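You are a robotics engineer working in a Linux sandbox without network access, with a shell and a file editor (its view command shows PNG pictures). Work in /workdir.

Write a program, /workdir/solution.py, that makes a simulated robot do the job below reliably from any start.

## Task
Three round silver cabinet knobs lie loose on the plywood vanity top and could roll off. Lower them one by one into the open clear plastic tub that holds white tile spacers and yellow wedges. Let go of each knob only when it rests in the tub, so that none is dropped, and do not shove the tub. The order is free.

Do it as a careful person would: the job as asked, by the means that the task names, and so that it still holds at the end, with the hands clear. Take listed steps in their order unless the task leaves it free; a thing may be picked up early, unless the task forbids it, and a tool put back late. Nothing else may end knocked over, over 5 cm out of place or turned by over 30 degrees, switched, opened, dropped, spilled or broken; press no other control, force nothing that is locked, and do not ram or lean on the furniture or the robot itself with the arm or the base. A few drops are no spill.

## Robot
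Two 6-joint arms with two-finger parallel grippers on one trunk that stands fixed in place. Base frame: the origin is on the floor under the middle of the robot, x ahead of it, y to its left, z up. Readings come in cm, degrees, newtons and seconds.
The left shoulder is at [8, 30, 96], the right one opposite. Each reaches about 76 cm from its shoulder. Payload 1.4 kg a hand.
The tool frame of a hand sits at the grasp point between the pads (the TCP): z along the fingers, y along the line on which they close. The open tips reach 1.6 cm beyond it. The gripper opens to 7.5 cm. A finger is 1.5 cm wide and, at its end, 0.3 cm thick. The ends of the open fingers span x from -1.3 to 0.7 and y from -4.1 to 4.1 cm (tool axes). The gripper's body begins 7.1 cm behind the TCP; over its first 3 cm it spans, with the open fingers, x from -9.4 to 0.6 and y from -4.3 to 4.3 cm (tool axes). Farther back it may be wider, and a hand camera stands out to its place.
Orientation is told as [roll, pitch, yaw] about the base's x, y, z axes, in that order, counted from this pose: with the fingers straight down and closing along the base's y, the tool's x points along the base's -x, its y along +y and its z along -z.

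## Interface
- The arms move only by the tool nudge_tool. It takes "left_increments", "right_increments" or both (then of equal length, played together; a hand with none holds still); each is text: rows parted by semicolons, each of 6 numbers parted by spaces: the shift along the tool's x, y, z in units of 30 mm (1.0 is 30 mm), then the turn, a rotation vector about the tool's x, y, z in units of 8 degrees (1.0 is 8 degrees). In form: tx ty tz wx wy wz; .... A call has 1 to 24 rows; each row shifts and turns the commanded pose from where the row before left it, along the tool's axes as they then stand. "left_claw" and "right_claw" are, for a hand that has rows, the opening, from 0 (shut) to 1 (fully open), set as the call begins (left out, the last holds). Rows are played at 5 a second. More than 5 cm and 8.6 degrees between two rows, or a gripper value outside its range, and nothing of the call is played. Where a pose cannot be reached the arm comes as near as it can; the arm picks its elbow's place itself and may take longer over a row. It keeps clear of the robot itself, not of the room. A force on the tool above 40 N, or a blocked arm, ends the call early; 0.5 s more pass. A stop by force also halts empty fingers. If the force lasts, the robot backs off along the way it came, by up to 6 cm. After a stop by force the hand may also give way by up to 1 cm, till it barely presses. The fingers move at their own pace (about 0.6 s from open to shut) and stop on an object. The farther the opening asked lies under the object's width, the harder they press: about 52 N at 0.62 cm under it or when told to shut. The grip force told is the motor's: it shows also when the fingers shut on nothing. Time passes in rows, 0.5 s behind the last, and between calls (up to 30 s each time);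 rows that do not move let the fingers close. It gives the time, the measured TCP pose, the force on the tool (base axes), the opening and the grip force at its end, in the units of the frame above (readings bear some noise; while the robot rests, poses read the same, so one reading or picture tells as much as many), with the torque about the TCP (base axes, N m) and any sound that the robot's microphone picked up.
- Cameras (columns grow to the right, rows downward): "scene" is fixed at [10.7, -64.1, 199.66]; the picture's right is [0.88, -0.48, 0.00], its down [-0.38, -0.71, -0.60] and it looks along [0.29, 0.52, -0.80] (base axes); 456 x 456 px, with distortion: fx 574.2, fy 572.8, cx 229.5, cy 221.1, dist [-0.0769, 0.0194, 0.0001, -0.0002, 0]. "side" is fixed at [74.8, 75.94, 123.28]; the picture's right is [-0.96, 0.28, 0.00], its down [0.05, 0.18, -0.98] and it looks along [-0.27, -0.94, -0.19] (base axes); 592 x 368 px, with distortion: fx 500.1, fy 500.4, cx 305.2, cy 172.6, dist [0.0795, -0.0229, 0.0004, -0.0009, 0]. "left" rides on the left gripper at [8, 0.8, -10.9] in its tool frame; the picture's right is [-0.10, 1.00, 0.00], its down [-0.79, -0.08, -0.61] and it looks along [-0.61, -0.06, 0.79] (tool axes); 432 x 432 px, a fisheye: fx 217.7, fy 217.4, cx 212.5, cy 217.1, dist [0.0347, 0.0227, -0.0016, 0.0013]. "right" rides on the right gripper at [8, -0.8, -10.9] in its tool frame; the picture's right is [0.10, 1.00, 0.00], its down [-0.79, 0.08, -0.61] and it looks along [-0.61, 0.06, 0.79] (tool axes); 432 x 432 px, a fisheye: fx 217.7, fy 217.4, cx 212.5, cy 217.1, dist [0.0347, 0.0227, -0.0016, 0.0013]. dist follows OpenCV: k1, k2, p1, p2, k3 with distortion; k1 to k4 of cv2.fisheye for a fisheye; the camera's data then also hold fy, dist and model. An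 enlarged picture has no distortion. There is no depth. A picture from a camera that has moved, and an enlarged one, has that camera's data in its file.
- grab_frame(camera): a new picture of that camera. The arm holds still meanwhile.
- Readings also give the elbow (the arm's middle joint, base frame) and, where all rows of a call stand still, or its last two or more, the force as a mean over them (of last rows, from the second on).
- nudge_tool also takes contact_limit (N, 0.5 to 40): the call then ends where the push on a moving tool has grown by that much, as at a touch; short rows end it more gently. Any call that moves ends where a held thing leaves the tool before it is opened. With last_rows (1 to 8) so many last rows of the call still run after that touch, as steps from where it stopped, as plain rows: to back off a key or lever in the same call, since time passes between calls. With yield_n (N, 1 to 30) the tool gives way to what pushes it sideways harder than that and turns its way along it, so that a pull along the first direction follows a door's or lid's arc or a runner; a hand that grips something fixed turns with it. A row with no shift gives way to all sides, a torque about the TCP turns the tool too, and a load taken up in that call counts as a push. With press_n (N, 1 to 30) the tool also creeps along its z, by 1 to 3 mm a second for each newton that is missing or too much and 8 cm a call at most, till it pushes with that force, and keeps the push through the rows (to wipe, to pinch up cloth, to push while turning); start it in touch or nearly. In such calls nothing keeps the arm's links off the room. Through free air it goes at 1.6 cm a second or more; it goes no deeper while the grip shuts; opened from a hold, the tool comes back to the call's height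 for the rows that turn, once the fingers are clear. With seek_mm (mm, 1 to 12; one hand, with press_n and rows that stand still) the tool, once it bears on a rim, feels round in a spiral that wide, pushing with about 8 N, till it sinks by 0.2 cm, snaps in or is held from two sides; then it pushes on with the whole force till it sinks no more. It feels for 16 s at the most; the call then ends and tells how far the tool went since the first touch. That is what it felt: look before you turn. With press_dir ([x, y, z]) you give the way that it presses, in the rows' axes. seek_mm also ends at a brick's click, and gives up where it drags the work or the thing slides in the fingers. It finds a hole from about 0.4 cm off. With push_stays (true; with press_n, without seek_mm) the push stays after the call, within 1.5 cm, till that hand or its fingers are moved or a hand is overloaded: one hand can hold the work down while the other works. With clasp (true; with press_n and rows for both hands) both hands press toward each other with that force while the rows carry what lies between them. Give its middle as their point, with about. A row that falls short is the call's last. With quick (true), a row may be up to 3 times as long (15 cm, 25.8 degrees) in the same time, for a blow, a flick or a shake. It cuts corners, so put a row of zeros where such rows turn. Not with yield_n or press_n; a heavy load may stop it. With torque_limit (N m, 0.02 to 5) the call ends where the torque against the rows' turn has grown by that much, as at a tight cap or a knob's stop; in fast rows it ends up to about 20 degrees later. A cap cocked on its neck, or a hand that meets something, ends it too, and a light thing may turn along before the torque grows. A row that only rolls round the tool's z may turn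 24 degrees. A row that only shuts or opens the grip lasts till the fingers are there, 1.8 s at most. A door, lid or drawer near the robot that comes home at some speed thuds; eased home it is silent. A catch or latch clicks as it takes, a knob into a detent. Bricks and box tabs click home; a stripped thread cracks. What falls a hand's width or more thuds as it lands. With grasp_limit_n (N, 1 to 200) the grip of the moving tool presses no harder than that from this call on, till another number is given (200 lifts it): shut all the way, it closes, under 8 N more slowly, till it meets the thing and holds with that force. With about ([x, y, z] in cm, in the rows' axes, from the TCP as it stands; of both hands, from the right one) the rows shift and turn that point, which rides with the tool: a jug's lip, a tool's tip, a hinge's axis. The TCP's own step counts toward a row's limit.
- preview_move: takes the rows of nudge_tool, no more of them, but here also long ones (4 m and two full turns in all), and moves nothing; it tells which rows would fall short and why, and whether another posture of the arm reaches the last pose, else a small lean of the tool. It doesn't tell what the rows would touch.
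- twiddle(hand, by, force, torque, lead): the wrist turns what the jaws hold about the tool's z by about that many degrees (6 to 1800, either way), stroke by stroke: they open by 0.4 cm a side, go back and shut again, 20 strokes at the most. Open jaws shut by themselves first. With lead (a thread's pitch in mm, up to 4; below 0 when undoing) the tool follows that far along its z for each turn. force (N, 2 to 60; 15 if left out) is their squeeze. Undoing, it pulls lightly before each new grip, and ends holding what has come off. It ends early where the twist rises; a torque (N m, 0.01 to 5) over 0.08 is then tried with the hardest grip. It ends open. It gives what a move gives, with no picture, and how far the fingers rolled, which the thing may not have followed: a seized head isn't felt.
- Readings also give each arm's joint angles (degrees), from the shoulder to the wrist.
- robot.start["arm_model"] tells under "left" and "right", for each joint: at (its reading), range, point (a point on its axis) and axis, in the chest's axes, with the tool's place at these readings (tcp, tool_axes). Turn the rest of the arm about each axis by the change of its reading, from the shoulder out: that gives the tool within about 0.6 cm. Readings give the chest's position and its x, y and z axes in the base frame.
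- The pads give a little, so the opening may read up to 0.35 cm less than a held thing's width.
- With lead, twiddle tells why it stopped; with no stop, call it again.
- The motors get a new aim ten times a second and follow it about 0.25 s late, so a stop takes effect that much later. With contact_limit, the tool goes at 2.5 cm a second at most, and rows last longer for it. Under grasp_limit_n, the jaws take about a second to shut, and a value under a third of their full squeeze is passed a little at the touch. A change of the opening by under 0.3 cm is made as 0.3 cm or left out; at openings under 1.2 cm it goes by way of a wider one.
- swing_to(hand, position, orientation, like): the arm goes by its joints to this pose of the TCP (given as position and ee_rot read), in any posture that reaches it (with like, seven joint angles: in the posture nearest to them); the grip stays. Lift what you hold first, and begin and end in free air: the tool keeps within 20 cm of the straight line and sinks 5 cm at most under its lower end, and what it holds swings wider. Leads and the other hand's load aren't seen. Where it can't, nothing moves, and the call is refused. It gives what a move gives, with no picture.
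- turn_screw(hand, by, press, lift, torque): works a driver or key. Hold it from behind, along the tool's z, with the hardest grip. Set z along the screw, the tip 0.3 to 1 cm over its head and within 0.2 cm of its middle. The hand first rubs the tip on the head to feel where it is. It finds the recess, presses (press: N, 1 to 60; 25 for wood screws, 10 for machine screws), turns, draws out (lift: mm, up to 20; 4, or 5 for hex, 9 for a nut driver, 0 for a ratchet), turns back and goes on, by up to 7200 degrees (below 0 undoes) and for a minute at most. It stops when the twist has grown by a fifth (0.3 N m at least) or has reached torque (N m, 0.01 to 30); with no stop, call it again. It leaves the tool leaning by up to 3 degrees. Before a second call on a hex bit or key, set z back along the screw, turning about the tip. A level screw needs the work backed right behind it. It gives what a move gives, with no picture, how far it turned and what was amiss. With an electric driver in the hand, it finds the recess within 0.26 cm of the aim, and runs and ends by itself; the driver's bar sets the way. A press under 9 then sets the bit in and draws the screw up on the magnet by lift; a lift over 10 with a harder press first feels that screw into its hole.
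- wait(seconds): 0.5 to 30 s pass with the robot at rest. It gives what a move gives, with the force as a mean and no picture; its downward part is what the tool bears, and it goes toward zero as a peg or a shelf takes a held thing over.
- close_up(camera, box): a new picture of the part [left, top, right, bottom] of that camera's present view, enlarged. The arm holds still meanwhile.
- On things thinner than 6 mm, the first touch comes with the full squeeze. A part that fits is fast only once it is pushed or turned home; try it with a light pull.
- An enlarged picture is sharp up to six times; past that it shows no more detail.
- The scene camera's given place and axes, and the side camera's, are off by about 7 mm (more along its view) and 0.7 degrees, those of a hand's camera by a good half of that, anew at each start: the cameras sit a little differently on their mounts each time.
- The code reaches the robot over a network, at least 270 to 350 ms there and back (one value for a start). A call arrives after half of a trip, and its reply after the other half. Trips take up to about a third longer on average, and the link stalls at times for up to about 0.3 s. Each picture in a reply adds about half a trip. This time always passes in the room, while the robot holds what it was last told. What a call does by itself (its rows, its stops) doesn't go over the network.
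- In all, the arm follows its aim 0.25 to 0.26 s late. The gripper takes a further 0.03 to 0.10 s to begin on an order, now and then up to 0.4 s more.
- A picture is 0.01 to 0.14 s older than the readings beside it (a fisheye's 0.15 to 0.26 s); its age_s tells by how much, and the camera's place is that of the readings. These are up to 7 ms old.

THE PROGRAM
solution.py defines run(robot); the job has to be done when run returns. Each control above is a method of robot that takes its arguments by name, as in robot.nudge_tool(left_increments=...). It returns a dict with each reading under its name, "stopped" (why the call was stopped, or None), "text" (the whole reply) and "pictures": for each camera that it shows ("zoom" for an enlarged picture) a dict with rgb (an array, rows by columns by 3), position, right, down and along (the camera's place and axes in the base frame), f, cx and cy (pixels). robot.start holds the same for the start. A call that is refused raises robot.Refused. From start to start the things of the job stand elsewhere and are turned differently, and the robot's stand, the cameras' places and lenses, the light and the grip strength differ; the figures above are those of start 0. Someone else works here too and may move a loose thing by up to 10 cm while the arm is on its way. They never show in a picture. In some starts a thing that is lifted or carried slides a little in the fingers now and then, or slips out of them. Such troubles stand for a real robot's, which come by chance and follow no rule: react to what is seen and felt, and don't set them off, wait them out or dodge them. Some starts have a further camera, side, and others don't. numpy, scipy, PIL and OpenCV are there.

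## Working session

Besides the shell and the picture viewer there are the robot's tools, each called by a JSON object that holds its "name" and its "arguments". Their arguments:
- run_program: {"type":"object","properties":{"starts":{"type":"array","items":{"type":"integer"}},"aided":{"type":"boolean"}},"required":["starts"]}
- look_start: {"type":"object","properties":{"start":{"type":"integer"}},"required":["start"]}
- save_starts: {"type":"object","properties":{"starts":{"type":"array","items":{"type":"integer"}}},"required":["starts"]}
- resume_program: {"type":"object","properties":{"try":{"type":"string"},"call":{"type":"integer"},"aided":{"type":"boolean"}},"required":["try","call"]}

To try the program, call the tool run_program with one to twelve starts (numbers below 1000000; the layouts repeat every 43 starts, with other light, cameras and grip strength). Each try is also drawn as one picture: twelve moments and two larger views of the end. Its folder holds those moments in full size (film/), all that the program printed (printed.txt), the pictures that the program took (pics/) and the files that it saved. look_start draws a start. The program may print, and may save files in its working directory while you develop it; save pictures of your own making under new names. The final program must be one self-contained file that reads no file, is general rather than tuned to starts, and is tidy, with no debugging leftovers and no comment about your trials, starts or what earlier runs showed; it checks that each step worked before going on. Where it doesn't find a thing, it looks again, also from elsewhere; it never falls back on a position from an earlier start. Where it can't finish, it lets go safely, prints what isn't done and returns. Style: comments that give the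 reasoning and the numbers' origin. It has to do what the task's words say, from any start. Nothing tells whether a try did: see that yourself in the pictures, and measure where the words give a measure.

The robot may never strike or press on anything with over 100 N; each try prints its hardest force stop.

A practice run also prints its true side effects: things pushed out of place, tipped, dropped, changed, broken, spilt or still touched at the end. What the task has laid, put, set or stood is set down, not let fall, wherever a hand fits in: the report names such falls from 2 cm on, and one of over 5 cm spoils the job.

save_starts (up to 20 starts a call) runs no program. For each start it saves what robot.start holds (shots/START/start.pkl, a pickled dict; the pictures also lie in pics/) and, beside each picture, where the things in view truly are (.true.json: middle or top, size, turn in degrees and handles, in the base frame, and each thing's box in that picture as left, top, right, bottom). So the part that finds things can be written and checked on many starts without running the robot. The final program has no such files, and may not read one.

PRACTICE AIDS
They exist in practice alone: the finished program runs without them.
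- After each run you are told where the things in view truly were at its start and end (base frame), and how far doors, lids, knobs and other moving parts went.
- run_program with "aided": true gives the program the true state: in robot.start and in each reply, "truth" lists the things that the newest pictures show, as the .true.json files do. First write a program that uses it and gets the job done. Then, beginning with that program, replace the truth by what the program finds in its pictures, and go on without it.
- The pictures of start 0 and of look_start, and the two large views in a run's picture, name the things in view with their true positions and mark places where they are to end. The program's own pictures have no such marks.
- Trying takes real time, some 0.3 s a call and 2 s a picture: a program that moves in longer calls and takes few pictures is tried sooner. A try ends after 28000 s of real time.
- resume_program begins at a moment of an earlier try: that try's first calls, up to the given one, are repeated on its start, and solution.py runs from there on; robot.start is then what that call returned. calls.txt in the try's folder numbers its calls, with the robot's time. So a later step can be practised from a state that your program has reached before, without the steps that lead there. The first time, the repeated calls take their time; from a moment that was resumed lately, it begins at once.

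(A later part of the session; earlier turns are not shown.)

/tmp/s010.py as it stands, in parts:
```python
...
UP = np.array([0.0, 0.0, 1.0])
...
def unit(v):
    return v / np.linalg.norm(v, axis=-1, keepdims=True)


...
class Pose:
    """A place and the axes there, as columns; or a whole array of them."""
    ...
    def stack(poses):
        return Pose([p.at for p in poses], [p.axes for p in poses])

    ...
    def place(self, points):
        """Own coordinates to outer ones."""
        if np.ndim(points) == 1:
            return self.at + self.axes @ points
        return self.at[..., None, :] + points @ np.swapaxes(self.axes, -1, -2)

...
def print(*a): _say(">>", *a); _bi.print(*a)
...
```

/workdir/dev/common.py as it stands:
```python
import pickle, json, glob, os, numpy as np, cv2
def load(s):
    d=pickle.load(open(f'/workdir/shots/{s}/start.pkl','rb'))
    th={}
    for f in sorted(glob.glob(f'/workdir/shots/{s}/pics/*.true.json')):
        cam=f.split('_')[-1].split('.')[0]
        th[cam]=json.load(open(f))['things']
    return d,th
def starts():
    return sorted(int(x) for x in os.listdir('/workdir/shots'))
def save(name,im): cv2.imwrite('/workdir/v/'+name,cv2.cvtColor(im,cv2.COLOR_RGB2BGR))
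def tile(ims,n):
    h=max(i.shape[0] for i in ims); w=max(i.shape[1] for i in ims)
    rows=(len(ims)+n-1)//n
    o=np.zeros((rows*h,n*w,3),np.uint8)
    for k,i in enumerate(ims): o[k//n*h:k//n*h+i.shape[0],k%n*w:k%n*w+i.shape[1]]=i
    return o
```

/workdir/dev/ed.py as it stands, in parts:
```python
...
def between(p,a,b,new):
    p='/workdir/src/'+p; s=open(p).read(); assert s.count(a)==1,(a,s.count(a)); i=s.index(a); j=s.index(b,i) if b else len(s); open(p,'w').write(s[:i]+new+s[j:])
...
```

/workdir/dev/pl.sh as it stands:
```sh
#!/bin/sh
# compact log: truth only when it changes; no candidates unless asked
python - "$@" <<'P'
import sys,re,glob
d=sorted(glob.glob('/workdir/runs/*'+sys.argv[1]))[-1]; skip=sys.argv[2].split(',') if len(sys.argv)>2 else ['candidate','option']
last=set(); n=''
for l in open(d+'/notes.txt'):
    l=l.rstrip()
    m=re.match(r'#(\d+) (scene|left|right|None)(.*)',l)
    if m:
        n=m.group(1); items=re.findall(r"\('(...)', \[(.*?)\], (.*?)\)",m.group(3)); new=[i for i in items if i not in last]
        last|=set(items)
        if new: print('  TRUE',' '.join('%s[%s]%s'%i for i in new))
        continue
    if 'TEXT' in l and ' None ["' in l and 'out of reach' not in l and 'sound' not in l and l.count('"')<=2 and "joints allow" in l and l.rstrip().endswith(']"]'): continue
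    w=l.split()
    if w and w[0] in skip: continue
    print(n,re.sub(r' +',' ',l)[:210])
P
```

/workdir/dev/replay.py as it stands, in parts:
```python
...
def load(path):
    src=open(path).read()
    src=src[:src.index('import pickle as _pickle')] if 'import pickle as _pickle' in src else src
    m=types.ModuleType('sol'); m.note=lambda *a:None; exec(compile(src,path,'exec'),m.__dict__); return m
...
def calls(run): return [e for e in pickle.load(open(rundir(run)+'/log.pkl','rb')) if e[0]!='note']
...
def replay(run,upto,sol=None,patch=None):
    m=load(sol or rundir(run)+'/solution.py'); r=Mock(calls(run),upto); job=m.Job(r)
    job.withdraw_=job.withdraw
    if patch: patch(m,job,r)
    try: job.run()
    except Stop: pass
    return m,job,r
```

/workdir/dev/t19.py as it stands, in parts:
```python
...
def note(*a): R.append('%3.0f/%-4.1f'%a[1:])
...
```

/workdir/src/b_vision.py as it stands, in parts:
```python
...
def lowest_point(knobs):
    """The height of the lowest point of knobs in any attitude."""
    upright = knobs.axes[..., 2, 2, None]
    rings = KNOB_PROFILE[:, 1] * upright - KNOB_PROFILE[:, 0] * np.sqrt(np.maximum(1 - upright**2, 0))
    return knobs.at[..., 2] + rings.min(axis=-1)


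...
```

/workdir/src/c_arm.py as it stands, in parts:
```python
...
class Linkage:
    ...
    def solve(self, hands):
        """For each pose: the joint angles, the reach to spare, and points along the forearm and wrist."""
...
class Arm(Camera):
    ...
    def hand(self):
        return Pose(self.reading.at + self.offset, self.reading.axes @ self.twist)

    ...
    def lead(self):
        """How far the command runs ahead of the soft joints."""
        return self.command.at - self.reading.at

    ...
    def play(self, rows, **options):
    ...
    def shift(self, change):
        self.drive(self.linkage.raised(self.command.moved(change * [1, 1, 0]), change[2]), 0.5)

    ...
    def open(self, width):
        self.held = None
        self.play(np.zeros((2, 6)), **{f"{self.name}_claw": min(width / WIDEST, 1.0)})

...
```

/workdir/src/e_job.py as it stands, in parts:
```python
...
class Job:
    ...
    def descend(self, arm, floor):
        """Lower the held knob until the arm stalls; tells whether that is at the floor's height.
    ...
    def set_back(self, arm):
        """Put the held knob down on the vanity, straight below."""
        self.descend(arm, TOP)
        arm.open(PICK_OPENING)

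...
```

```bash
cd /workdir; for r in 018_start16 018_start3 018_start5 018_start0; do echo == $r; dev/pl.sh $r | grep -E ' (drop|lower|stalled|stowed|held)' | awk '/drop/{d=$0;next} /held/{h=$0;next} {if(d!=""){print d; print h; d=""}; print}' | cut -c1-170; done
```

```text
== 018_start16
104  drop [ 1.5 -0. 3.09] <[67.68 -6.01 93.16] h-8 t55.0> <[ 67.57 -6.06 100.87] h-6 t60.7> 0.78
110  held [-0.2 -0. -0.18] 0.29 0.36 3.02
110  lower [67.66 -5.9 96.66] [ 0.09 -0.01 -0.74] 3.45
110  lower [67.71 -5.92 95.62] [ 0.04 0.01 -0.69] 2.42
110  lower [67.62 -5.87 94.84] [ 0.11 -0.05 -0.73] 1.66
110  lower [67.52 -5.94 93.77] [ 0.19 0.02 -0.2 ] 0.60
110  lower [67.54 -5.8 93.64] [ 0.16 -0.13 -0.38] 0.47
110  lower [67.53 -5.87 93.27] [ 0.17 -0.07 -0.33] 0.11
110  lower [67.52 -5.95 93.03] [ 0.15 0.01 -0.39] -0.13
110  lower [67.57 -5.99 92.99] [ 0.09 0.04 -0.66] -0.17
110  lower [67.89 -5.91 92.88] [-0.25 -0.05 -0.86] -0.29
110  lower [67.9 -5.88 92.89] [-0.27 -0.09 -1.19] -0.28
110  stalled [67.93 -5.84 92.86] [-0.32 -0.14 -1.47] -0.30
125  stowed <[68. -5.86 92.75] yaw53 ax[-14.6 3.7]> <[68.04 -6.08 92.72] yaw0 ax[-6.3 2.3]> 0.55
157  drop [ 2.25 -4. 3.24] <[ 67.39 -10.15 93.41] h-28 t61.0> <[ 67.26 -10.22 100.97] h-25 t65.1> -0.85
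164  held [-0.29 0.02 -0.07] 0.20 0.32 2.81
164  lower [67.2 -9.99 98.02] [ 0.1 -0.16 -0.74] 4.57
164  lower [ 67.07 -10.04 96.32] [ 0.24 -0.11 -0.04] 2.89
164  lower [ 67.11 -10.02 95.73] [ 0.19 -0.14 -0.42] 2.31
164  lower [67.18 -9.98 95.02] [ 0.11 -0.18 -0.47] 1.60
164  lower [ 67.06 -10.06 94.32] [ 0.22 -0.1 -0.31] 0.91
164  lower [ 67.1 -10.04 94.27] [ 0.16 -0.13 -0.57] 0.86
164  lower [ 66.99 -10.05 93.94] [ 0.26 -0.13 -0.55] 0.54
164  lower [ 67.01 -10.03 93.54] [ 0.23 -0.15 -0.46] 0.14
164  lower [ 67.08 -10.02 93.29] [ 0.14 -0.17 -0.52] -0.11
164  lower [ 67.05 -10.04 93.14] [ 0.15 -0.16 -0.68] -0.25
164  lower [67.11 -9.98 93.09] [ 0.08 -0.23 -0.93] -0.31
164  lower [67.28 -9.97 93. ] [-0.11 -0.24 -1.16] -0.40
164  lower [67.45 -9.96 93.04] [-0.3 -0.26 -1.51] -0.37
164  lower [ 67.53 -10.02 93. ] [-0.4 -0.21 -1.78] -0.42
164  stalled [67.47 -9.93 92.99] [-0.37 -0.32 -2.08] -0.42
183  stowed <[ 67.68 -10.02 92.91] yaw-27 ax[-18.5 9.2]> <[66.53 -8.16 94.36] h-59 t68.0> 0.16
218  drop [2.25 4. 3.22] <[69.33 -2.27 93.35] h12 t58.0> <[ 69.21 -2.33 100.93] h13 t64.3> -0.05
224  held [-0.25 0.01 -0.11] 0.60 0.33 2.81
224  lower [69.5 -2.4 97.53] [ 0.22 -0.1 -0.91] 4.12
224  lower [69.52 -2.41 96.07] [ 0.2 -0.09 -0.44] 2.68
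224  lower [69.46 -2.45 95.07] [ 0.26 -0.06 -0.34] 1.70
224  lower [69.49 -2.45 94.9 ] [ 0.22 -0.06 -0.74] 1.53
224  lower [69.55 -2.44 94.32] [ 0.15 -0.07 -0.67] 0.96
224  lower [69.62 -2.31 94.26] [ 0.06 -0.21 -0.94] 0.90
224  lower [69.73 -2.32 94.21] [-0.05 -0.2 -1.19] 0.84
224  lower [69.75 -2.33 94.17] [-0.08 -0.2 -1.46] 0.80
224  lower [69.76 -2.33 94.12] [-0.11 -0.2 -1.72] 0.75
224  lower [69.97 -2.26 93.99] [-0.34 -0.27 -1.9 ] 0.61
224  lower [69.97 -2.21 94.01] [-0.35 -0.33 -2.23] 0.63
224  lower [70.03 -2.2 93.92] [-0.43 -0.35 -2.45] 0.54
224  lower [70.17 -2.06 93.79] [-0.59 -0.5 -2.63] 0.40
224  lower [70.29 -2.12 93.83] [-0.73 -0.44 -2.98] 0.44
224  lower [70.34 -2.08 93.72] [-0.8 -0.5 -3.18] 0.33
224  lower [70.37 -2.08 93.64] [-0.85 -0.51 -3.41] 0.25
224  lower [70.56 -1.95 93.56] [-1.06 -0.65 -3.64] 0.16
224  lower [70.58 -1.95 93.52] [-1.11 -0.66 -3.91] 0.12
224  lower [70.55 -1.95 93.39] [-1.1 -0.67 -4.09] -0.01
224  lower [70.6 -1.97 93.34] [-1.18 -0.66 -4.35] -0.06
224  lower [70.64 -1.97 93.29] [-1.25 -0.67 -4.61] -0.11
224  lower [70.69 -1.93 93.22] [-1.33 -0.72 -4.85] -0.18
224  stalled [70.73 -1.92 93.23] [-1.4 -0.75 -5.17] -0.17
250  stowed <[70.89 -1.87 93.13] yaw-32 ax[-19.7 -5.3]> <[70.68 -2.07 93.09] yaw0 ax[-5.7 1.8]> 0.59
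== 018_start3
39  drop [-1.5 -1.6 3.14] <[59.84 6.01 92.95] h-52 t43.0> <[ 59.74 6.05 100.61] h-49 t49.6> 1.72
47  held [-0.31 -0.01 -0.07] 0.11 0.45 3.00
47  lower [59.69 5.81 95.94] [ 0.25 0.16 -0.31] 2.94
47  lower [59.67 5.82 95.1 ] [ 0.27 0.16 -0.45] 2.12
47  lower [59.72 5.88 94.17] [ 0.21 0.1 -0.23] 1.20
47  lower [59.74 5.86 93.83] [ 0.19 0.12 -0.29] 0.86
47  lower [59.68 5.97 93.28] [ 0.24 0.02 -0.05] 0.33
47  lower [59.75 5.88 93.36] [ 0.15 0.12 -0.44] 0.41
47  lower [59.69 5.9 92.94] [ 0.2 0.1 -0.33] -0.01
47  lower [59.74 5.87 92.92] [ 0.13 0.13 -0.62] -0.03
47  lower [59.84 5.86 92.9 ] [ 0.02 0.15 -0.91] -0.05
47  lower [60.01 5.81 92.9 ] [-0.17 0.21 -1.22] -0.05
47  stalled [59.98 5.69 92.96] [-0.16 0.34 -1.58] -0.00
61  stowed <[60.1 5.52 92.82] yaw-14 ax[-2. 3.]> <[60.06 5.55 92.93] yaw-0 ax[3. 5.2]> 0.65
105  drop [ 3. -2.4 3.11] <[62.95 8.9 93.18] h35 t55.0> <[ 62.85 8.84 100.87] h35 t61.6> 0.86
111  held [-0.57 0.28 0.89] 3.51 0.20 2.68
111  lower [62.96 8.7 95.86] [0.07 0.16 0.09] 2.65
111  lower [62.87 8.79 95.52] [ 0.18 0.09 -0.46] 2.32
111  lower [63. 8.66 94.22] [0.05 0.22 0.06] 1.04
111  lower [62.91 8.76 94.04] [ 0.15 0.13 -0.1 ] 0.86
111  lower [62.95 8.7 93.92] [ 0.11 0.19 -0.29] 0.74
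111  lower [63.02 8.7 93.49] [ 0.03 0.18 -0.17] 0.31
111  lower [62.92 8.66 93.17] [ 0.13 0.23 -0.16] 0.00
111  lower [62.94 8.8 92.94] [ 0.11 0.08 -0.23] -0.24
111  lower [63.16 8.85 92.93] [-0.11 0.03 -0.54] -0.25
111  lower [63.19 8.93 92.96] [-0.15 -0.05 -0.88] -0.22
111  lower [63.47 9.13 92.91] [-0.44 -0.26 -1.14] -0.28
111  stalled [63.33 9.03 92.89] [-0.31 -0.17 -1.43] -0.29
127  stowed <[63.76 9.36 92.78] yaw-13 ax[-14.2 -6.1]> <[63.95 9.85 92.13] yaw-0 ax[1.2 3. ]> 0.37
169  drop [0. 1.6 2.85] <[57.99 9.01 92.87] h-32 t28.0> <[ 57.87 9.06 100.82] h-30 t36.3> 1.55
175  held [-0.19 0.01 -0.16] 0.06 0.47 2.88
175  lower [57.76 8.83 95.98] [ 0.22 0.06 -0.28] 3.16
175  lower [57.87 8.84 94.99] [ 0.1 0.05 -0.29] 2.16
175  lower [57.8 8.83 94.19] [ 0.16 0.07 -0.21] 1.33
175  lower [57.71 8.89 93.41] [0.23 0.01 0.13] 0.54
175  lower [57.79 8.89 93.17] [0.14 0.01 0.06] 0.30
175  lower [57.72 8.91 93.09] [ 0.2 0. -0.17] 0.21
175  lower [57.93 8.76 92.89] [-0.02 0.16 -0.28] 0.01
175  lower [57.88 8.84 92.83] [ 0.01 0.08 -0.53] -0.05
175  lower [58.02 8.68 92.8 ] [-0.15 0.25 -0.81] -0.08
175  lower [58.35 8.56 92.81] [-0.5 0.37 -1.14] -0.04
175  stalled [58.33 8.59 92.74] [-0.5 0.36 -1.38] -0.12
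190  stowed <[58.35 8.59 92.59] yaw-37 ax[ 8.9 -6.3]> <[58. 8.46 92.72] yaw0 ax[1.8 1. ]> 0.59
== 018_start5
54  drop [-0.75 -0. 2.8 ] <[63.41 2.26 92.79] h-26 t52.0> <[ 63.32 2.3 100.79] h-26 t59.4> 0.69
60  held [-0.17 -0.01 -0.21] 0.47 0.30 2.87
60  lower [63.48 2.15 95.83] [ 0.27 0.05 -0.31] 2.96
60  lower [63.54 2.2 95.23] [ 0.17 0.01 -0.7 ] 2.38
60  lower [63.48 2.24 94.36] [ 0.19 -0.01 -0.62] 1.53
60  lower [63.45 2.23 93.78] [ 0.2 0.02 -0.54] 0.95
60  lower [63.47 2.22 93.29] [ 0.16 0.04 -0.37] 0.48
60  lower [63.48 2.22 92.95] [ 0.12 0.06 -0.34] 0.14
60  lower [63.6 2.17 92.89] [-0.02 0.12 -0.6 ] 0.08
60  lower [63.64 2.16 92.89] [-0.09 0.14 -0.9 ] 0.08
60  lower [63.66 2.11 92.85] [-0.13 0.2 -1.18] 0.04
60  stalled [63.76 2.08 92.83] [-0.26 0.25 -1.47] 0.02
73  stowed <[63.77 2.06 92.71] yaw-20 ax[-11.2 4.9]> <[64.04 2.07 92.18] yaw0 ax[ 4.2 -2.4]> 0.46
147  drop [ 2.25 -0. 3.18] <[60.4 3.55 93.4 ] h80 t58.0> <[ 60.26 3.5 101.02] h77 t62.0> -0.92
153  held [-0.06 0.02 -0.23] 0.19 0.34 2.85
153  lower [60.18 3.45 95.67] [0.22 0.04 0.21] 2.21
153  lower [60.17 3.43 94.62] [0.22 0.05 0.53] 1.18
153  lower [60.09 3.4 94.26] [0.29 0.08 0.5 ] 0.82
153  lower [60.11 3.41 93.75] [0.25 0.06 0.69] 0.33
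153  lower [60.18 3.48 93.52] [ 0.17 -0.01 0.62] 0.08
153  lower [60.21 3.46 93.77] [ 0.13 -0. 0.05] 0.33
153  lower [60.19 3.45 93.62] [ 0.13 0. -0.11] 0.18
153  lower [60.11 3.44 93.06] [0.2 0.01 0.14] -0.36
153  lower [60.39 3.64 93.44] [-0.1 -0.19 -0.55] -0.01
153  lower [60.18 3.57 93. ] [ 0.08 -0.13 -0.42] -0.44
153  lower [60.21 3.61 93.09] [ 0.03 -0.19 -0.82] -0.35
153  stalled [60.48 3.69 93.57] [-0.26 -0.28 -1.6 ] 0.11
167  stowed <[60.47 3.66 93.36] yaw78 ax[ -5.7 -19.1]> <[60.24 3.39 92.65] yaw0 ax[ 6.6 -2.1]> 0.51
210  drop [-1.5 4. 3.02] <[62.48 -1.82 93.08] h-46 t55.0> <[ 62.37 -1.76 100.86] h-44 t61.7> -0.12
217  held [-0.09 -0.01 -0.29] 0.07 0.37 2.89
217  lower [62.55 -1.96 96.08] [ 0.34 0.12 -0.38] 2.93
217  lower [62.72 -1.94 95.2 ] [ 0.14 0.13 -0.48] 2.07
217  lower [62.64 -1.89 94.27] [ 0.18 0.08 -0.24] 1.16
217  lower [62.72 -1.96 93.92] [ 0.09 0.16 -0.28] 0.82
217  lower [62.68 -1.91 93.66] [ 0.11 0.12 -0.33] 0.56
217  lower [62.69 -1.92 93.29] [ 0.08 0.15 -0.26] 0.20
217  lower [62.73 -1.94 93.33] [ 0.02 0.18 -0.61] 0.24
217  lower [62.67 -1.87 93.05] [ 0.06 0.12 -0.65] -0.03
217  lower [62.69 -1.89 92.99] [ 0.02 0.15 -0.89] -0.10
217  lower [62.96 -2.04 93. ] [-0.28 0.31 -1.22] -0.10
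217  lower [62.98 -2.04 92.92] [-0.32 0.32 -1.45] -0.18
217  lower [63.13 -2.11 92.67] [-0.49 0.42 -1.51] -0.42
217  lower [63.41 -2.28 92.93] [-0.81 0.59 -2.08] -0.18
217  lower [63.49 -2.31 92.94] [-0.92 0.65 -2.39] -0.19
217  lower [63.52 -2.32 92.89] [-0.98 0.66 -2.66] -0.24
217  stalled [63.64 -2.39 92.85] [-1.13 0.75 -2.93] -0.28
237  stowed <[63.57 -2.33 92.7 ] yaw-35 ax[-11.5 10.4]> <[65.19 -2.12 93.84] h161 t69.3> 0.23
== 018_start0
53  drop [ 0. -0. 2.9] <[67. 2.94 92.93] h-4 t52.0> <[ 66.9 2.99 100.83] h-6 t58.5> 0.57
60  held [-0.26 -0. -0.07] 0.14 0.41 3.02
60  lower [66.86 2.98 95.48] [ 0.24 -0.28 0.18] 2.52
60  lower [66.84 2.99 94.76] [ 0.24 -0.28 0.06] 1.81
60  lower [66.89 2.97 94.57] [ 0.17 -0.25 -0.34] 1.62
60  lower [66.86 2.97 93.94] [ 0.18 -0.25 -0.26] 1.00
60  lower [66.8 3.04 93.23] [ 0.23 -0.31 0.12] 0.31
60  lower [66.84 3.01 93.21] [ 0.17 -0.27 -0.17] 0.29
60  lower [66.93 2.96 93.02] [ 0.07 -0.21 -0.29] 0.10
60  lower [67.07 2.87 93.01] [-0.09 -0.11 -0.59] 0.09
60  lower [67.24 2.74 92.89] [-0.29 0.02 -0.78] -0.04
60  lower [67.41 2.7 92.82] [-0.48 0.08 -1.03] -0.12
60  lower [67.36 2.68 92.76] [-0.44 0.1 -1.27] -0.18
60  lower [67.39 2.69 92.81] [-0.5 0.1 -1.63] -0.13
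60  lower [67.42 2.69 92.76] [-0.55 0.11 -1.89] -0.18
60  lower [67.63 2.59 92.78] [-0.79 0.23 -2.22] -0.16
60  stalled [67.74 2.62 92.67] [-0.93 0.22 -2.42] -0.28
77  stowed <[67.93 2.6 92.53] yaw12 ax[-13.2 1.5]> <[67.65 2. 95.34] h-107 t0.2> 0.06
123  drop [3. 3.2 3.23] <[70.01 -0.39 93.33] h-24 t58.0> <[ 69.9 -0.33 100.9 ] h-24 t64.3> -0.36
129  held [-0.27 0. -0.12] 0.13 0.34 2.81
129  lower [69.89 -0.35 96.22] [ 0.18 -0.15 -0.25] 2.85
129  lower [69.97 -0.32 94.41] [ 0.08 -0.17 0.62] 1.07
129  lower [69.91 -0.4 94.19] [ 0.14 -0.09 0.48] 0.85
129  lower [70. -0.35 94.06] [ 0.03 -0.13 0.3 ] 0.72
129  lower [69.9 -0.32 94. ] [ 0.12 -0.16 0.05] 0.67
129  lower [69.86 -0.32 93.07] [ 0.15 -0.15 0.67] -0.25
129  lower [69.91 -0.3 93.24] [ 0.1 -0.17 0.19] -0.08
129  lower [69.89 -0.36 93.19] [ 0.1 -0.1 -0.07] -0.12
129  lower [69.91 -0.41 93. ] [ 0.06 -0.05 -0.19] -0.31
129  stalled [70.05 -0.45 92.95] [-0.1 0. -0.45] -0.36
141  stowed <[70.21 -0.51 92.86] yaw24 ax[-15.5 7. ]> <[69.47 -0.89 92.15] yaw0 ax[ 0.5 -5.8]> 0.51
179  drop [-3. 2.4 3.23] <[69.79 5.71 93.3 ] h16 t58.0> <[ 69.68 5.77 100.86] h13 t62.8> 0.23
185  held [-0.25 -0.01 -0.14] 0.24 0.38 2.81
185  lower [69.69 5.58 97.44] [ 0.02 -0.04 0.15] 4.09
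185  lower [69.75 5.66 96.87] [-0.03 -0.12 -0.27] 3.52
185  lower [69.69 5.71 95.67] [ 0.03 -0.17 -0.07] 2.34
185  lower [69.63 5.62 95.07] [ 0.08 -0.08 -0.25] 1.75
185  lower [69.65 5.62 94.68] [ 0.04 -0.07 -0.45] 1.37
185  lower [69.65 5.63 94.39] [ 0.02 -0.07 -0.61] 1.08
185  lower [69.6 5.72 93.7 ] [ 0.06 -0.15 -0.29] 0.40
185  lower [69.54 5.7 93.07] [ 0.11 -0.12 0.03] -0.22
185  lower [69.59 5.71 93.09] [ 0.04 -0.12 -0.29] -0.21
185  lower [69.62 5.78 92.8 ] [ 0. -0.19 -0.32] -0.49
185  lower [69.59 5.73 92.57] [ 0.02 -0.13 -0.39] -0.72
185  lower [69.58 5.64 92.48] [ 0. -0.03 -0.61] -0.81
185  lower [69.68 5.62 92.38] [-0.11 -0. -0.82] -0.91
185  lower [69.78 5.54 92.35] [-0.24 0.08 -1.11] -0.94
185  lower [69.82 5.62 92.35] [-0.31 0.02 -1.41] -0.94
185  lower [69.96 5.56 92.28] [-0.46 0.09 -1.65] -1.02
185  lower [70.19 5.5 92.27] [-0.72 0.17 -1.95] -1.04
185  stalled [70.26 5.4 92.35] [-0.82 0.28 -2.34] -0.97
205  stowed <[70.38 5.43 92.25] yaw53 ax[-15.5 -5.4]> <[70.73 6.28 93.19] h-160 t0.9> 0.16
```

```bash
cd /workdir; cat dev/replay.py dev/jl.py dev/rel.py dev/dist.py dev/t8.py
```

```text
"""replay(run, upto, sol=None): run a solution against the logged replies; returns (module, job, frames) when call upto+1 is asked or hook fires"""
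import pickle, glob, types, sys, os, numpy as np
np.set_printoptions(precision=2, suppress=True, linewidth=200)
class Stop(BaseException): pass
def load(path):
    src=open(path).read()
    src=src[:src.index('import pickle as _pickle')] if 'import pickle as _pickle' in src else src
    m=types.ModuleType('sol'); m.note=lambda *a:None; exec(compile(src,path,'exec'),m.__dict__); return m
def rundir(run): return sorted(glob.glob('/workdir/runs/*'+run))[-1]
def calls(run): return [e for e in pickle.load(open(rundir(run)+'/log.pkl','rb')) if e[0]!='note']
class Mock:
    class Refused(Exception): pass
    def __init__(s,L,upto): s.L,s.n,s.upto,s.start=L,0,upto,L[0][2]
    def __getattr__(s,name):
        def call(**kw):
            if s.n>=s.upto or s.n+1>=len(s.L): raise Stop
            s.n+=1; assert s.L[s.n][0]==name,(s.n,name,s.L[s.n][0]); return s.L[s.n][2]
        return call
def replay(run,upto,sol=None,patch=None):
    m=load(sol or rundir(run)+'/solution.py'); r=Mock(calls(run),upto); job=m.Job(r)
    job.withdraw_=job.withdraw
    if patch: patch(m,job,r)
    try: job.run()
    except Stop: pass
    return m,job,r
from replay import *
def trace(run,upto=10**6):
    out=[]
    def patch(m,job,r):
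        for arm in job.arms:
            def wrap(arm=arm,play=arm.play):
                def f(rows,**o):
                    cmd=arm.command
                    play(rows,**o)
                    rep=r.L[r.n][2]; q=np.array(rep[arm.name+'_joint angles'])[[0,1,3,4,5,6]]
                    qc,sp,_=arm.linkage.solve(m.Pose.stack([cmd,arm.reading]))
                    out.append((r.n,arm.name,cmd.at.copy(),arm.reading.at.copy(),qc[0],q,qc[1],sp[0],arm.held is not None,arm.hand.at[2],o))
                return f
            arm.play=wrap()
    replay(run,upto,patch=patch); return out
if __name__=='__main__':
    a,b=int(sys.argv[2]),int(sys.argv[3]); prev=None
    for n,name,c,p,qc,q,qr,sp,held,z,o in trace(sys.argv[1],b):
        if n>=a and prev: print(n,'dcz %5.2f dz %5.2f'%(c[2]-prev[0][2],p[2]-prev[1][2]),'spare %.1f'%sp,'dqc',(qc-prev[2])[:5],'dq',(qr-prev[3])[:5],'lead',(qc-qr)[:5])
        prev=c,p,qc,qr
from replay import *
run=sys.argv[1]; L=calls(run)
for i in range(int(sys.argv[2]),int(sys.argv[3])+1):
    n,kw,r=L[i]
    if n!='nudge_tool': print(i,n); continue
    a='left' if 'left_increments' in kw else 'right'
    rows=np.array([x.split() for x in kw[a+'_increments'].split(';')],float)
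    print(i,r['clock'],'rows',len(rows),(rows[:,:3].sum(0)*3),'claw',kw.get(a+'_claw'),np.array(r[a+'_position']),np.array(r[a+'_ee_rot']),'w',r[a+'_gripper_width'],'g',r[a+'_gripper_force'],'F',np.array(r[a+'_force']))
from replay import *
import re
from scipy.optimize import linear_sum_assignment as lsa
for run in sys.argv[1:]:
    L=calls(run); first={}; last={}
    for e in L:
        T=e[2].get('truth') or []
        for n in ('levelling wedge','clear plastic tub','screw box','orange rag'):
            ts=[t for t in T if t['name']==n]
            if ts and len(ts)>=len(first.get(n,[])):
                if len(ts)>len(first.get(n,[])): first[n]=ts
                last[n]=ts
    out=[]
    for n in first:
        a=np.array([t['centre'] for t in first[n]]); b=np.array([t['centre'] for t in last[n]]); D=np.linalg.norm(a[:,None]-b,axis=-1); i,j=lsa(D)
        out.append(n.split()[-1]+' '+' '.join('%.1f/%d/%d'%(D[p,q],(last[n][q].get('yaw',0)-first[n][p].get('yaw',0)+180)%360-180,last[n][q].get('tilt',0)) for p,q in zip(i,j)))
    print(run,' | '.join(out))
import glob
for _f in ('a_head','b_vision','c_arm','d_plan','e_job'): exec(compile(open(f'/workdir/src/{_f}.py').read(),_f,'exec'))
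from common import *
import p0,time,types,sys
np.set_printoptions(precision=2,suppress=True,linewidth=200)
def desc(h): z=h.axes[:,2]; return '%s h%.0f t%.0f'%(h.at,bearing(z),math.degrees(math.acos(-z[2])))
def note(*a):
    if VERB: print('     ',*[x.at[:2] if isinstance(x,Pose) else x for x in a])
VERB=False
def setup(s):
    d,W=p0.world(s); job=Job(types.SimpleNamespace(start=d)); room=job.room
    room.tub=Pose.standing(*W['tub'],W['yaw']); room.box=Pose.standing(*W['jar'],-88); room.loose=[Pose(k,np.eye(3)) for k in W['knobs']]
    for a in job.arms: a.reading=a.command=a.home
    return job
if __name__=='__main__':
  for s in map(int,sys.argv[1:]):
    job=setup(s); room=job.room; print('start',s,room.tub.at[:2]); t0=time.time()
    for _ in range(6):
        arm,knob,push=job.choose()
        if arm is None: break
        if push: print('   push',arm.name,knob.at[:2],push.way,push.strokes,'%.2f'%push.score); knob.at=knob.at+push.way*STROKE*push.strokes; continue
        p=plan_pick(arm,room,knob); arm.reading=arm.home; arm.width=4.6; r=plan_route(arm,room,p.hover); room.loose.remove(knob); arm.held=p.hand.inverse()@knob
        spot=job.choose_spot(arm,[]); q=plan_drops(arm,room,arm.held,spot[None]); h=q.hand[0]
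        c=room.clearance(arm,h.line_to(q.hover[0],0.5,3),hand_balls(3.8,arm.held)).min(); bare=copy.copy(room); bare.stowed=[]; c2=bare.clearance(arm,h.line_to(q.hover[0],0.5,3),hand_balls(3.8,arm.held)).min()
        arm.reading=p.hand.moved(1.5*UP); arm.width=2.9; r2=plan_route(arm,room,q.hover[0]); arm.reading=q.hover[0]; arm.held=None; r3=plan_route(arm,room,arm.home)
        print('  ',arm.name,desc(p.hand).replace(' 89.6 ',''),'%.2f'%p.score,len(r),'| spot',spot[:2],'h%.0f t%.0f'%(bearing(h.axes[:,2]),math.degrees(math.acos(-h.axes[2,2]))),'%.2f clear %.2f wall %.2f'%(q.score[0],c,c2),len(r2),len(r3))
        room.stowed.append(Pose(spot,np.eye(3))); arm.held=None; arm.reading=arm.home
    print('   left over',len(room.loose),'%.0f s'%(time.time()-t0))
```

```bash
cd /workdir/dev; cat > td.py <<'E'
"""joint-level view of descents: td.py RUN..."""
from replay import *
def descents(run):
    out=[]; cur=None
    def patch(m,job,r):
        d0=job.descend
        def d(arm,floor):
            rows=[]; out.append(rows); play=arm.play
            def rec():
                qc,sp,_=arm.linkage.solve(m.Pose.stack([arm.command,arm.reading]))
                rep=[e for e in r.L[:r.n+1] if e[0]=='nudge_tool'][-1][2]
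                ahead=m.unit((arm.reading.place(arm.linkage.wrist)-arm.linkage.base)*[1,1,0])
                hd=m.unit(arm.hand.axes[:,2]*[1,1,0])
                rows.append(dict(n=r.n,gap=m.lowest_point(arm.hand@arm.held)-floor,cz=arm.command.at[2],z=arm.reading.at[2],lead=arm.lead.copy(),rad=arm.lead@ahead,side=arm.lead@np.cross(m.UP,ahead),e=qc[0]-qc[1],spare=sp[0],F=np.array(rep[arm.name+'_force']),M=np.array(rep[arm.name+'_moment']),ahead=ahead,q=np.array(rep[arm.name+'_joint angles'])))
            def f(rw,**o): play(rw,**o); rec()
            rec(); arm.play=f
            try: return d0(arm,floor)
            finally: arm.play=play
        job.descend=d
    replay(run,10**6,patch=patch); return out
if __name__=='__main__':
    for run in sys.argv[1:]:
        for rows in descents(run):
            print(run,rows[0]['n'],'spare %.1f'%rows[0]['spare'])
            for w in rows:
                if w['gap']<2: print('  gap %5.2f lz %5.2f rad %5.2f side %5.2f'%(w['gap'],w['lead'][2],w['rad'],w['side']),'e',w['e'][1:4],'pitch %.2f'%w['e'][1:4].sum(),'Fz %.1f Fr %.1f'%(w['F'][2],w['F']@w['ahead']),'My %.2f'%(w['M']@np.cross([0,0,1],w['ahead'])))
E
python td.py 018_start0 018_start5 2>&1 | grep -v Setback
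```

```text
3 of 3 knobs were set down in the tub.
018_start0 60 spare 0.5
  gap  1.81 lz  0.06 rad  0.34 side -0.15 e [ 2.36 -4.63  2.27] pitch -0.00 Fz 1.3 Fr 4.1 My 0.09
  gap  1.62 lz -0.34 rad  0.26 side -0.15 e [ 1.46 -1.97  0.53] pitch 0.01 Fz 1.5 Fr -2.5 My 0.02
  gap  1.00 lz -0.26 rad  0.27 side -0.14 e [ 1.73 -2.74  1.06] pitch 0.05 Fz -2.7 Fr -15.7 My -0.09
  gap  0.31 lz  0.12 rad  0.34 side -0.18 e [ 1.15 -2.13  0.48] pitch -0.50 Fz -2.5 Fr -9.1 My -0.07
  gap  0.29 lz -0.17 rad  0.27 side -0.17 e [ 1.46 -2.3   0.75] pitch -0.09 Fz 1.9 Fr 2.7 My 0.07
  gap  0.10 lz -0.29 rad  0.15 side -0.16 e [ 0.91 -1.07  0.21] pitch 0.05 Fz -1.6 Fr -6.6 My -0.02
  gap  0.09 lz -0.59 rad -0.03 side -0.14 e [-0.01  1.23 -0.88] pitch 0.35 Fz -0.3 Fr -3.1 My 0.03
  gap -0.04 lz -0.78 rad -0.27 side -0.11 e [ 0.75 -0.39  0.88] pitch 1.24 Fz -1.6 Fr -11.6 My -0.13
  gap -0.12 lz -1.03 rad -0.46 side -0.14 e [ 1.16 -1.09  1.89] pitch 1.97 Fz 2.1 Fr 5.2 My 0.04
  gap -0.18 lz -1.27 rad -0.44 side -0.10 e [0.85 0.14 0.92] pitch 1.90 Fz -0.8 Fr -11.6 My -0.12
  gap -0.13 lz -1.63 rad -0.49 side -0.12 e [1.16 0.12 1.  ] pitch 2.28 Fz 2.3 Fr -1.0 My 0.03
  gap -0.18 lz -1.89 rad -0.54 side -0.14 e [0.97 0.98 0.5 ] pitch 2.46 Fz 1.9 Fr -3.8 My 0.06
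  gap -0.16 lz -2.22 rad -0.81 side -0.13 e [-0.88  5.18 -1.52] pitch 2.78 Fz 4.4 Fr 6.3 My 0.02
  gap -0.28 lz -2.42 rad -0.93 side -0.21 e [0.43 2.6  0.44] pitch 3.47 Fz 0.6 Fr -10.4 My -0.15
018_start0 129 spare 0.5
  gap  1.07 lz  0.62 rad  0.14 side -0.12 e [-0.74  0.77 -0.97] pitch -0.94 Fz -1.4 Fr -9.3 My -0.06
  gap  0.85 lz  0.48 rad  0.16 side -0.03 e [-0.75  1.08 -1.26] pitch -0.93 Fz -2.0 Fr -14.6 My -0.08
  gap  0.72 lz  0.30 rad  0.08 side -0.11 e [-0.29  0.24 -0.43] pitch -0.47 Fz 0.2 Fr 3.4 My 0.04
  gap  0.67 lz  0.05 rad  0.18 side -0.10 e [-0.28  0.93 -1.26] pitch -0.61 Fz -0.8 Fr -9.5 My -0.02
  gap -0.25 lz  0.67 rad  0.20 side -0.08 e [ 0.19 -1.34  0.4 ] pitch -0.75 Fz 0.8 Fr 4.9 My 0.09
  gap -0.08 lz  0.19 rad  0.16 side -0.11 e [ 0.06 -0.19 -0.37] pitch -0.49 Fz -0.8 Fr -10.5 My 0.04
  gap -0.12 lz -0.07 rad  0.13 side -0.05 e [-0.01  0.45 -0.77] pitch -0.33 Fz -0.3 Fr -6.4 My -0.02
  gap -0.31 lz -0.19 rad  0.07 side -0.02 e [ 0.16  0.18 -0.41] pitch -0.07 Fz -1.4 Fr -14.0 My -0.11
  gap -0.36 lz -0.45 rad -0.09 side -0.04 e [-0.75  2.38 -1.44] pitch 0.19 Fz -0.8 Fr -12.5 My -0.03
018_start0 185 spare 1.1
  gap  1.75 lz -0.25 rad  0.10 side -0.04 e [-0.23  1.19 -1.29] pitch -0.33 Fz 1.9 Fr 9.2 My 0.09
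  gap  1.37 lz -0.45 rad  0.07 side -0.04 e [-0.44  1.99 -1.81] pitch -0.25 Fz 0.1 Fr -2.7 My 0.01
  gap  1.08 lz -0.61 rad  0.05 side -0.05 e [-0.27  1.94 -1.76] pitch -0.08 Fz 1.2 Fr 0.4 My 0.08
  gap  0.40 lz -0.29 rad  0.12 side -0.11 e [ 0.13  0.5  -0.8 ] pitch -0.17 Fz 1.6 Fr -0.4 My 0.05
  gap -0.22 lz  0.03 rad  0.15 side -0.06 e [-0.4   1.07 -1.31] pitch -0.65 Fz -1.5 Fr -7.2 My -0.05
  gap -0.21 lz -0.29 rad  0.09 side -0.09 e [ 0.07  0.55 -0.74] pitch -0.12 Fz 0.8 Fr 2.1 My 0.01
  gap -0.49 lz -0.32 rad  0.08 side -0.17 e [ 0.13  0.48 -0.66] pitch -0.05 Fz -0.1 Fr -0.2 My 0.03
  gap -0.72 lz -0.39 rad  0.07 side -0.11 e [ 0.31  0.23 -0.46] pitch 0.08 Fz 1.1 Fr -1.8 My 0.09
  gap -0.81 lz -0.61 rad  0.01 side -0.03 e [ 0.21  0.84 -0.84] pitch 0.21 Fz 0.1 Fr -4.2 My 0.13
  gap -0.91 lz -0.82 rad -0.10 side -0.05 e [-0.47  2.61 -1.91] pitch 0.23 Fz 3.1 Fr 2.9 My 0.10
  gap -0.94 lz -1.11 rad -0.25 side -0.03 e [-0.29  2.46 -1.3 ] pitch 0.87 Fz 3.1 Fr 4.0 My 0.08
  gap -0.94 lz -1.41 rad -0.28 side -0.12 e [-0.2   2.89 -1.6 ] pitch 1.08 Fz 2.7 Fr -4.2 My 0.12
  gap -1.02 lz -1.65 rad -0.45 side -0.13 e [-0.47  3.65 -1.64] pitch 1.53 Fz 0.2 Fr -9.5 My -0.01
  gap -1.04 lz -1.95 rad -0.71 side -0.18 e [-0.03  2.81 -0.18] pitch 2.59 Fz 3.3 Fr -2.8 My 0.02
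  gap -0.97 lz -2.34 rad -0.86 side -0.12 e [0.78 1.48 1.27] pitch 3.54 Fz 2.1 Fr 7.2 My 0.07
3 of 3 knobs were set down in the tub.
018_start5 60 spare 1.7
  gap  1.53 lz -0.62 rad  0.17 side  0.08 e [ 1.17 -1.01  0.22] pitch 0.39 Fz 2.7 Fr 7.3 My 0.15
  gap  0.95 lz -0.54 rad  0.16 side  0.11 e [ 0.97 -0.73  0.02] pitch 0.26 Fz 0.4 Fr -1.3 My 0.07
  gap  0.48 lz -0.37 rad  0.12 side  0.11 e [ 0.48 -0.07 -0.36] pitch 0.05 Fz 2.3 Fr -1.9 My 0.12
  gap  0.14 lz -0.34 rad  0.08 side  0.11 e [-0.07  0.99 -1.09] pitch -0.17 Fz -0.8 Fr -7.9 My -0.07
  gap  0.08 lz -0.60 rad -0.07 side  0.09 e [ 0.74 -0.47  0.45] pitch 0.72 Fz -0.8 Fr -5.2 My -0.02
  gap  0.08 lz -0.90 rad -0.15 side  0.08 e [ 0.65  0.29 -0.04] pitch 0.90 Fz -0.2 Fr -5.6 My 0.02
  gap  0.04 lz -1.18 rad -0.21 side  0.11 e [0.97 0.09 0.24] pitch 1.29 Fz 0.3 Fr -7.5 My -0.03
  gap  0.02 lz -1.47 rad -0.34 side  0.10 e [0.97 0.53 0.18] pitch 1.68 Fz 0.2 Fr -7.0 My 0.02
018_start5 153 spare 0.2
  gap  1.18 lz  0.53 rad  0.23 side -0.03 e [ 1.14 -3.01  1.2 ] pitch -0.67 Fz -1.8 Fr -3.1 My -0.02
  gap  0.82 lz  0.50 rad  0.30 side -0.03 e [ 1.86 -4.36  1.86] pitch -0.64 Fz -1.1 Fr -4.5 My -0.03
  gap  0.33 lz  0.69 rad  0.26 side -0.03 e [ 0.51 -1.97  0.46] pitch -1.00 Fz 0.8 Fr 8.5 My 0.08
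  gap  0.08 lz  0.62 rad  0.16 side -0.07 e [ 1.56 -4.23  2.31] pitch -0.36 Fz -1.6 Fr -7.3 My -0.08
  gap  0.33 lz  0.05 rad  0.12 side -0.05 e [ 1.48 -3.02  1.57] pitch 0.03 Fz -0.3 Fr 1.4 My -0.02
  gap  0.18 lz -0.11 rad  0.12 side -0.04 e [ 2.43 -4.66  2.59] pitch 0.36 Fz 2.1 Fr 10.5 My 0.13
  gap -0.36 lz  0.14 rad  0.19 side -0.06 e [ 0.8  -1.69  0.52] pitch -0.36 Fz 3.8 Fr 6.6 My 0.07
  gap -0.01 lz -0.55 rad -0.17 side -0.14 e [ 3.04 -5.55  4.13] pitch 1.63 Fz -1.6 Fr -10.0 My -0.11
  gap -0.44 lz -0.42 rad  0.03 side -0.15 e [ 2.68 -4.83  3.13] pitch 0.97 Fz -1.2 Fr -11.2 My -0.02
  gap -0.35 lz -0.82 rad -0.03 side -0.19 e [ 3.26 -5.32  3.59] pitch 1.53 Fz -1.5 Fr -10.7 My -0.13
  gap  0.11 lz -1.60 rad -0.35 side -0.16 e [ 4.01 -5.68  4.64] pitch 2.96 Fz 3.4 Fr 12.3 My 0.10
018_start5 217 spare 1.2
  gap  1.16 lz -0.24 rad  0.12 side  0.16 e [ 0.79 -1.01  0.38] pitch 0.15 Fz 0.4 Fr -1.5 My 0.02
  gap  0.82 lz -0.28 rad  0.00 side  0.19 e [-0.43  1.57 -1.26] pitch -0.12 Fz 1.3 Fr 3.6 My 0.05
  gap  0.56 lz -0.33 rad  0.04 side  0.16 e [ 0.34  0.05 -0.23] pitch 0.16 Fz 0.5 Fr 1.9 My 0.04
  gap  0.20 lz -0.26 rad  0.01 side  0.17 e [-0.15  0.93 -0.79] pitch -0.01 Fz -0.3 Fr -6.6 My 0.02
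  gap  0.24 lz -0.61 rad -0.07 side  0.17 e [ 0.26  0.63 -0.42] pitch 0.48 Fz 0.6 Fr 0.2 My 0.02
  gap -0.03 lz -0.65 rad  0.00 side  0.13 e [ 0.61  0.08 -0.22] pitch 0.46 Fz 1.3 Fr -1.1 My 0.05
  gap -0.10 lz -0.89 rad -0.05 side  0.14 e [ 0.93 -0.23  0.12] pitch 0.82 Fz 1.9 Fr -2.7 My 0.07
  gap -0.10 lz -1.22 rad -0.39 side  0.14 e [0.49 0.9  0.16] pitch 1.55 Fz 2.4 Fr 8.1 My 0.12
  gap -0.18 lz -1.45 rad -0.43 side  0.14 e [0.72 0.81 0.29] pitch 1.83 Fz 1.8 Fr -5.3 My 0.09
  gap -0.42 lz -1.51 rad -0.63 side  0.14 e [-0.01  2.24 -0.24] pitch 1.99 Fz 0.0 Fr -9.5 My -0.07
  gap -0.18 lz -2.08 rad -0.99 side  0.15 e [0.58 1.57 1.2 ] pitch 3.34 Fz 2.8 Fr 3.4 My 0.07
  gap -0.19 lz -2.39 rad -1.11 side  0.14 e [0.73 1.7  1.37] pitch 3.80 Fz 3.5 Fr 5.0 My 0.00
  gap -0.24 lz -2.66 rad -1.17 side  0.13 e [1.33 0.82 2.13] pitch 4.29 Fz 3.9 Fr 3.3 My 0.12
  gap -0.28 lz -2.93 rad -1.35 side  0.14 e [1.09 1.66 1.92] pitch 4.68 Fz 3.1 Fr 0.3 My -0.03
```

```bash
cd /workdir; python - <<'E'
import json,glob,numpy as np,math
for s in (0,5,16):
    best=None
    for f in glob.glob(f'shots/{s}/pics/*.true.json')+glob.glob(f'shots/{s}/*.true.json'):
        T=json.load(open(f)); T=T['things'] if isinstance(T,dict) and 'things' in T else T
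        if best is None or len(T)>len(best): best=T
    tub=[t for t in best if 'tub' in t['name']][0]; a=math.radians(tub['yaw']); R=np.array([[math.cos(a),math.sin(a)],[-math.sin(a),math.cos(a)]])
    print(s,tub)
    sp=[t for t in best if 'spacer' in t['name'] or 'wedge' in t['name']]
    print(len(sp),sp[0])
    for t in sorted(sp,key=lambda t:(t['name'],-t['centre'][2])):
        if s==0 or 'wedge' in t['name']: print('  ',t['name'][:5],(R@(np.array(t['centre'][:2])-tub['centre'][:2])).round(1),t['centre'][2],round((t['yaw']-tub['yaw']+180)%360-180),t.get('size'),end=';')
    print()
E
```

```text
0 {'name': 'clear plastic tub', 'centre': [66.5, 4.9, 93.5], 'size': [13.5, 15.0, 7.8], 'yaw': -94.0, 'tilt': 0, 'foot_top_z': [89.6, 97.4], 'box': [168, 235, 286, 325]}Traceback (most recent call last):
  File "<stdin>", line 10, in <module>
IndexError: list index out of range
```

```bash
cd /workdir/dev; python - <<'E'
from replay import *
import math
for run in ('018_start0','018_start5'):
    L=calls(run); best=[]
    for e in L[:45]:
        T=e[2].get('truth') or []
        if len([t for t in T if 'spacer' in t['name']])>len([t for t in best if 'spacer' in t['name']]): best=T
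    tub=[t for e in L for t in (e[2].get('truth') or []) if 'tub' in t['name']][0]; a=math.radians(tub['yaw']); R=np.array([[math.cos(a),math.sin(a)],[-math.sin(a),math.cos(a)]])
    sp=[t for t in best if 'spacer' in t['name'] or 'wedge' in t['name']]
    print(run,len(sp),sp[:1],[t for t in sp if 'wedge' in t['name']][:1])
    for t in sorted(sp,key=lambda t:(t['name'],-t['centre'][2])):
        print('  ',t['name'][:5],(R@(np.array(t['centre'][:2])-tub['centre'][:2])).round(1),t['centre'][2],round((t['yaw']-tub['yaw']+180)%360-180),end=';')
    print()
E
```

```text
018_start0 12 [{'name': 'tile spacer', 'centre': [62.2, 9.7, 91.2], 'size': [2.8, 2.8, 0.5], 'yaw': -102.0, 'tilt': 0, 'foot_top_z': [91.0, 91.5]}] [{'name': 'levelling wedge', 'centre': [61.7, 5.7, 92.2], 'size': [9.0, 1.9, 1.4], 'yaw': -94.0, 'tilt': 0, 'foot_top_z': [91.5, 92.9]}]
   level [-0.5 -4.8] 92.2 0;   tile  [-4.5 -4.6] 91.2 -8;   tile  [-1.5 -4.7] 91.2 4;   tile  [-4.5 -1.6] 91.2 -5;   tile  [ 1.4 -4.7] 91.2 5;   tile  [-4.5 -4.7] 90.7 25;   tile  [-1.6 -4.8] 90.7 -42;   tile  [ 1.4 -4.7] 90.7 14;   tile  [-4.4 -1.5] 90.7 -34;   tile  [-4.5 -4.7] 90.2 -30;   tile  [-1.5 -4.6] 90.2 -20;   tile  [ 1.4 -4.8] 90.2 -15;
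018_start5 11 [{'name': 'tile spacer', 'centre': [58.2, 7.2, 91.2], 'size': [2.8, 2.8, 0.5], 'yaw': 166.0, 'tilt': 0, 'foot_top_z': [91.0, 91.5]}] []
   tile  [ 4.4 -4.8] 91.2 3;   tile  [ 4.4 -1.6] 91.2 1;   tile  [4.4 1.6] 91.2 8;   tile  [4.4 4.8] 91.2 12;   tile  [ 4.5 -4.7] 90.7 -24;   tile  [ 4.5 -1.6] 90.7 35;   tile  [4.4 1.7] 90.7 23;   tile  [4.5 4.8] 90.7 -22;   tile  [ 4.4 -4.6] 90.2 -28;   tile  [ 4.4 -1.6] 90.2 -34;   tile  [4.4 1.7] 90.2 16;
```

```bash
cd /workdir/dev; cat ed.py; python - <<'E'
from ed import *
between(E,'    def descend(self, arm, floor):','    def set_back(self, arm):','''    def descend(self, arm, floor):
        """Lower the held knob until it bears on something; tells whether that is at the floor's height.

        The force readings are too coarse to feel a touch, and the stretched arm wavers up and down by
        half a centimetre. But fore and aft it is steady, until a touch bends the soft wrist."""
        ahead = unit(arm.hand.axes[:, 2] * [1, 1, 0])
        leads = []
        while True:
            gap = lowest_point(arm.hand @ arm.held) - floor
            leads.append(arm.lead @ ahead)
            creep = np.median(leads) - leads[-1]
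            note("lower", arm.hand.at, arm.lead, gap, creep)
            if gap < -2:  # deeper than the spacers give
                return False
            # Where no touch is expected yet, it takes a clearer sign.
            if creep > CREEP * np.interp(gap, [0.2, 0.8], [1, 2.5]) or arm.lead[2] < -STALL:
                return gap < 0.7
            arm.shift(-np.clip(gap / 3, 0.2, 1.0) * UP)

''')
between(E,'SLACK = 1.8','ROUNDS = 14','''CREEP = 0.18  # three times the hand's scatter fore and aft; a touch of under 1 N slides it so far ahead
STALL = 1.6  # friction alone holds the hand up to 1 cm above its command
''')
E
grep -n "def sub" -A8 ed.py
```

```text
def sub(p,old,new):
    p='/workdir/src/'+p; s=open(p).read(); assert s.count(old)==1,(p,old,s.count(old)); open(p,'w').write(s.replace(old,new))
def between(p,a,b,new):
    p='/workdir/src/'+p; s=open(p).read(); assert s.count(a)==1,(a,s.count(a)); i=s.index(a); j=s.index(b,i) if b else len(s); open(p,'w').write(s[:i]+new+s[j:])
A,B,C,D,E='a_head.py','b_vision.py','c_arm.py','d_plan.py','e_job.py'
1:def sub(p,old,new):
2-    p='/workdir/src/'+p; s=open(p).read(); assert s.count(old)==1,(p,old,s.count(old)); open(p,'w').write(s.replace(old,new))
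3-def between(p,a,b,new):
4-    p='/workdir/src/'+p; s=open(p).read(); assert s.count(a)==1,(a,s.count(a)); i=s.index(a); j=s.index(b,i) if b else len(s); open(p,'w').write(s[:i]+new+s[j:])
5-A,B,C,D,E='a_head.py','b_vision.py','c_arm.py','d_plan.py','e_job.py'
```

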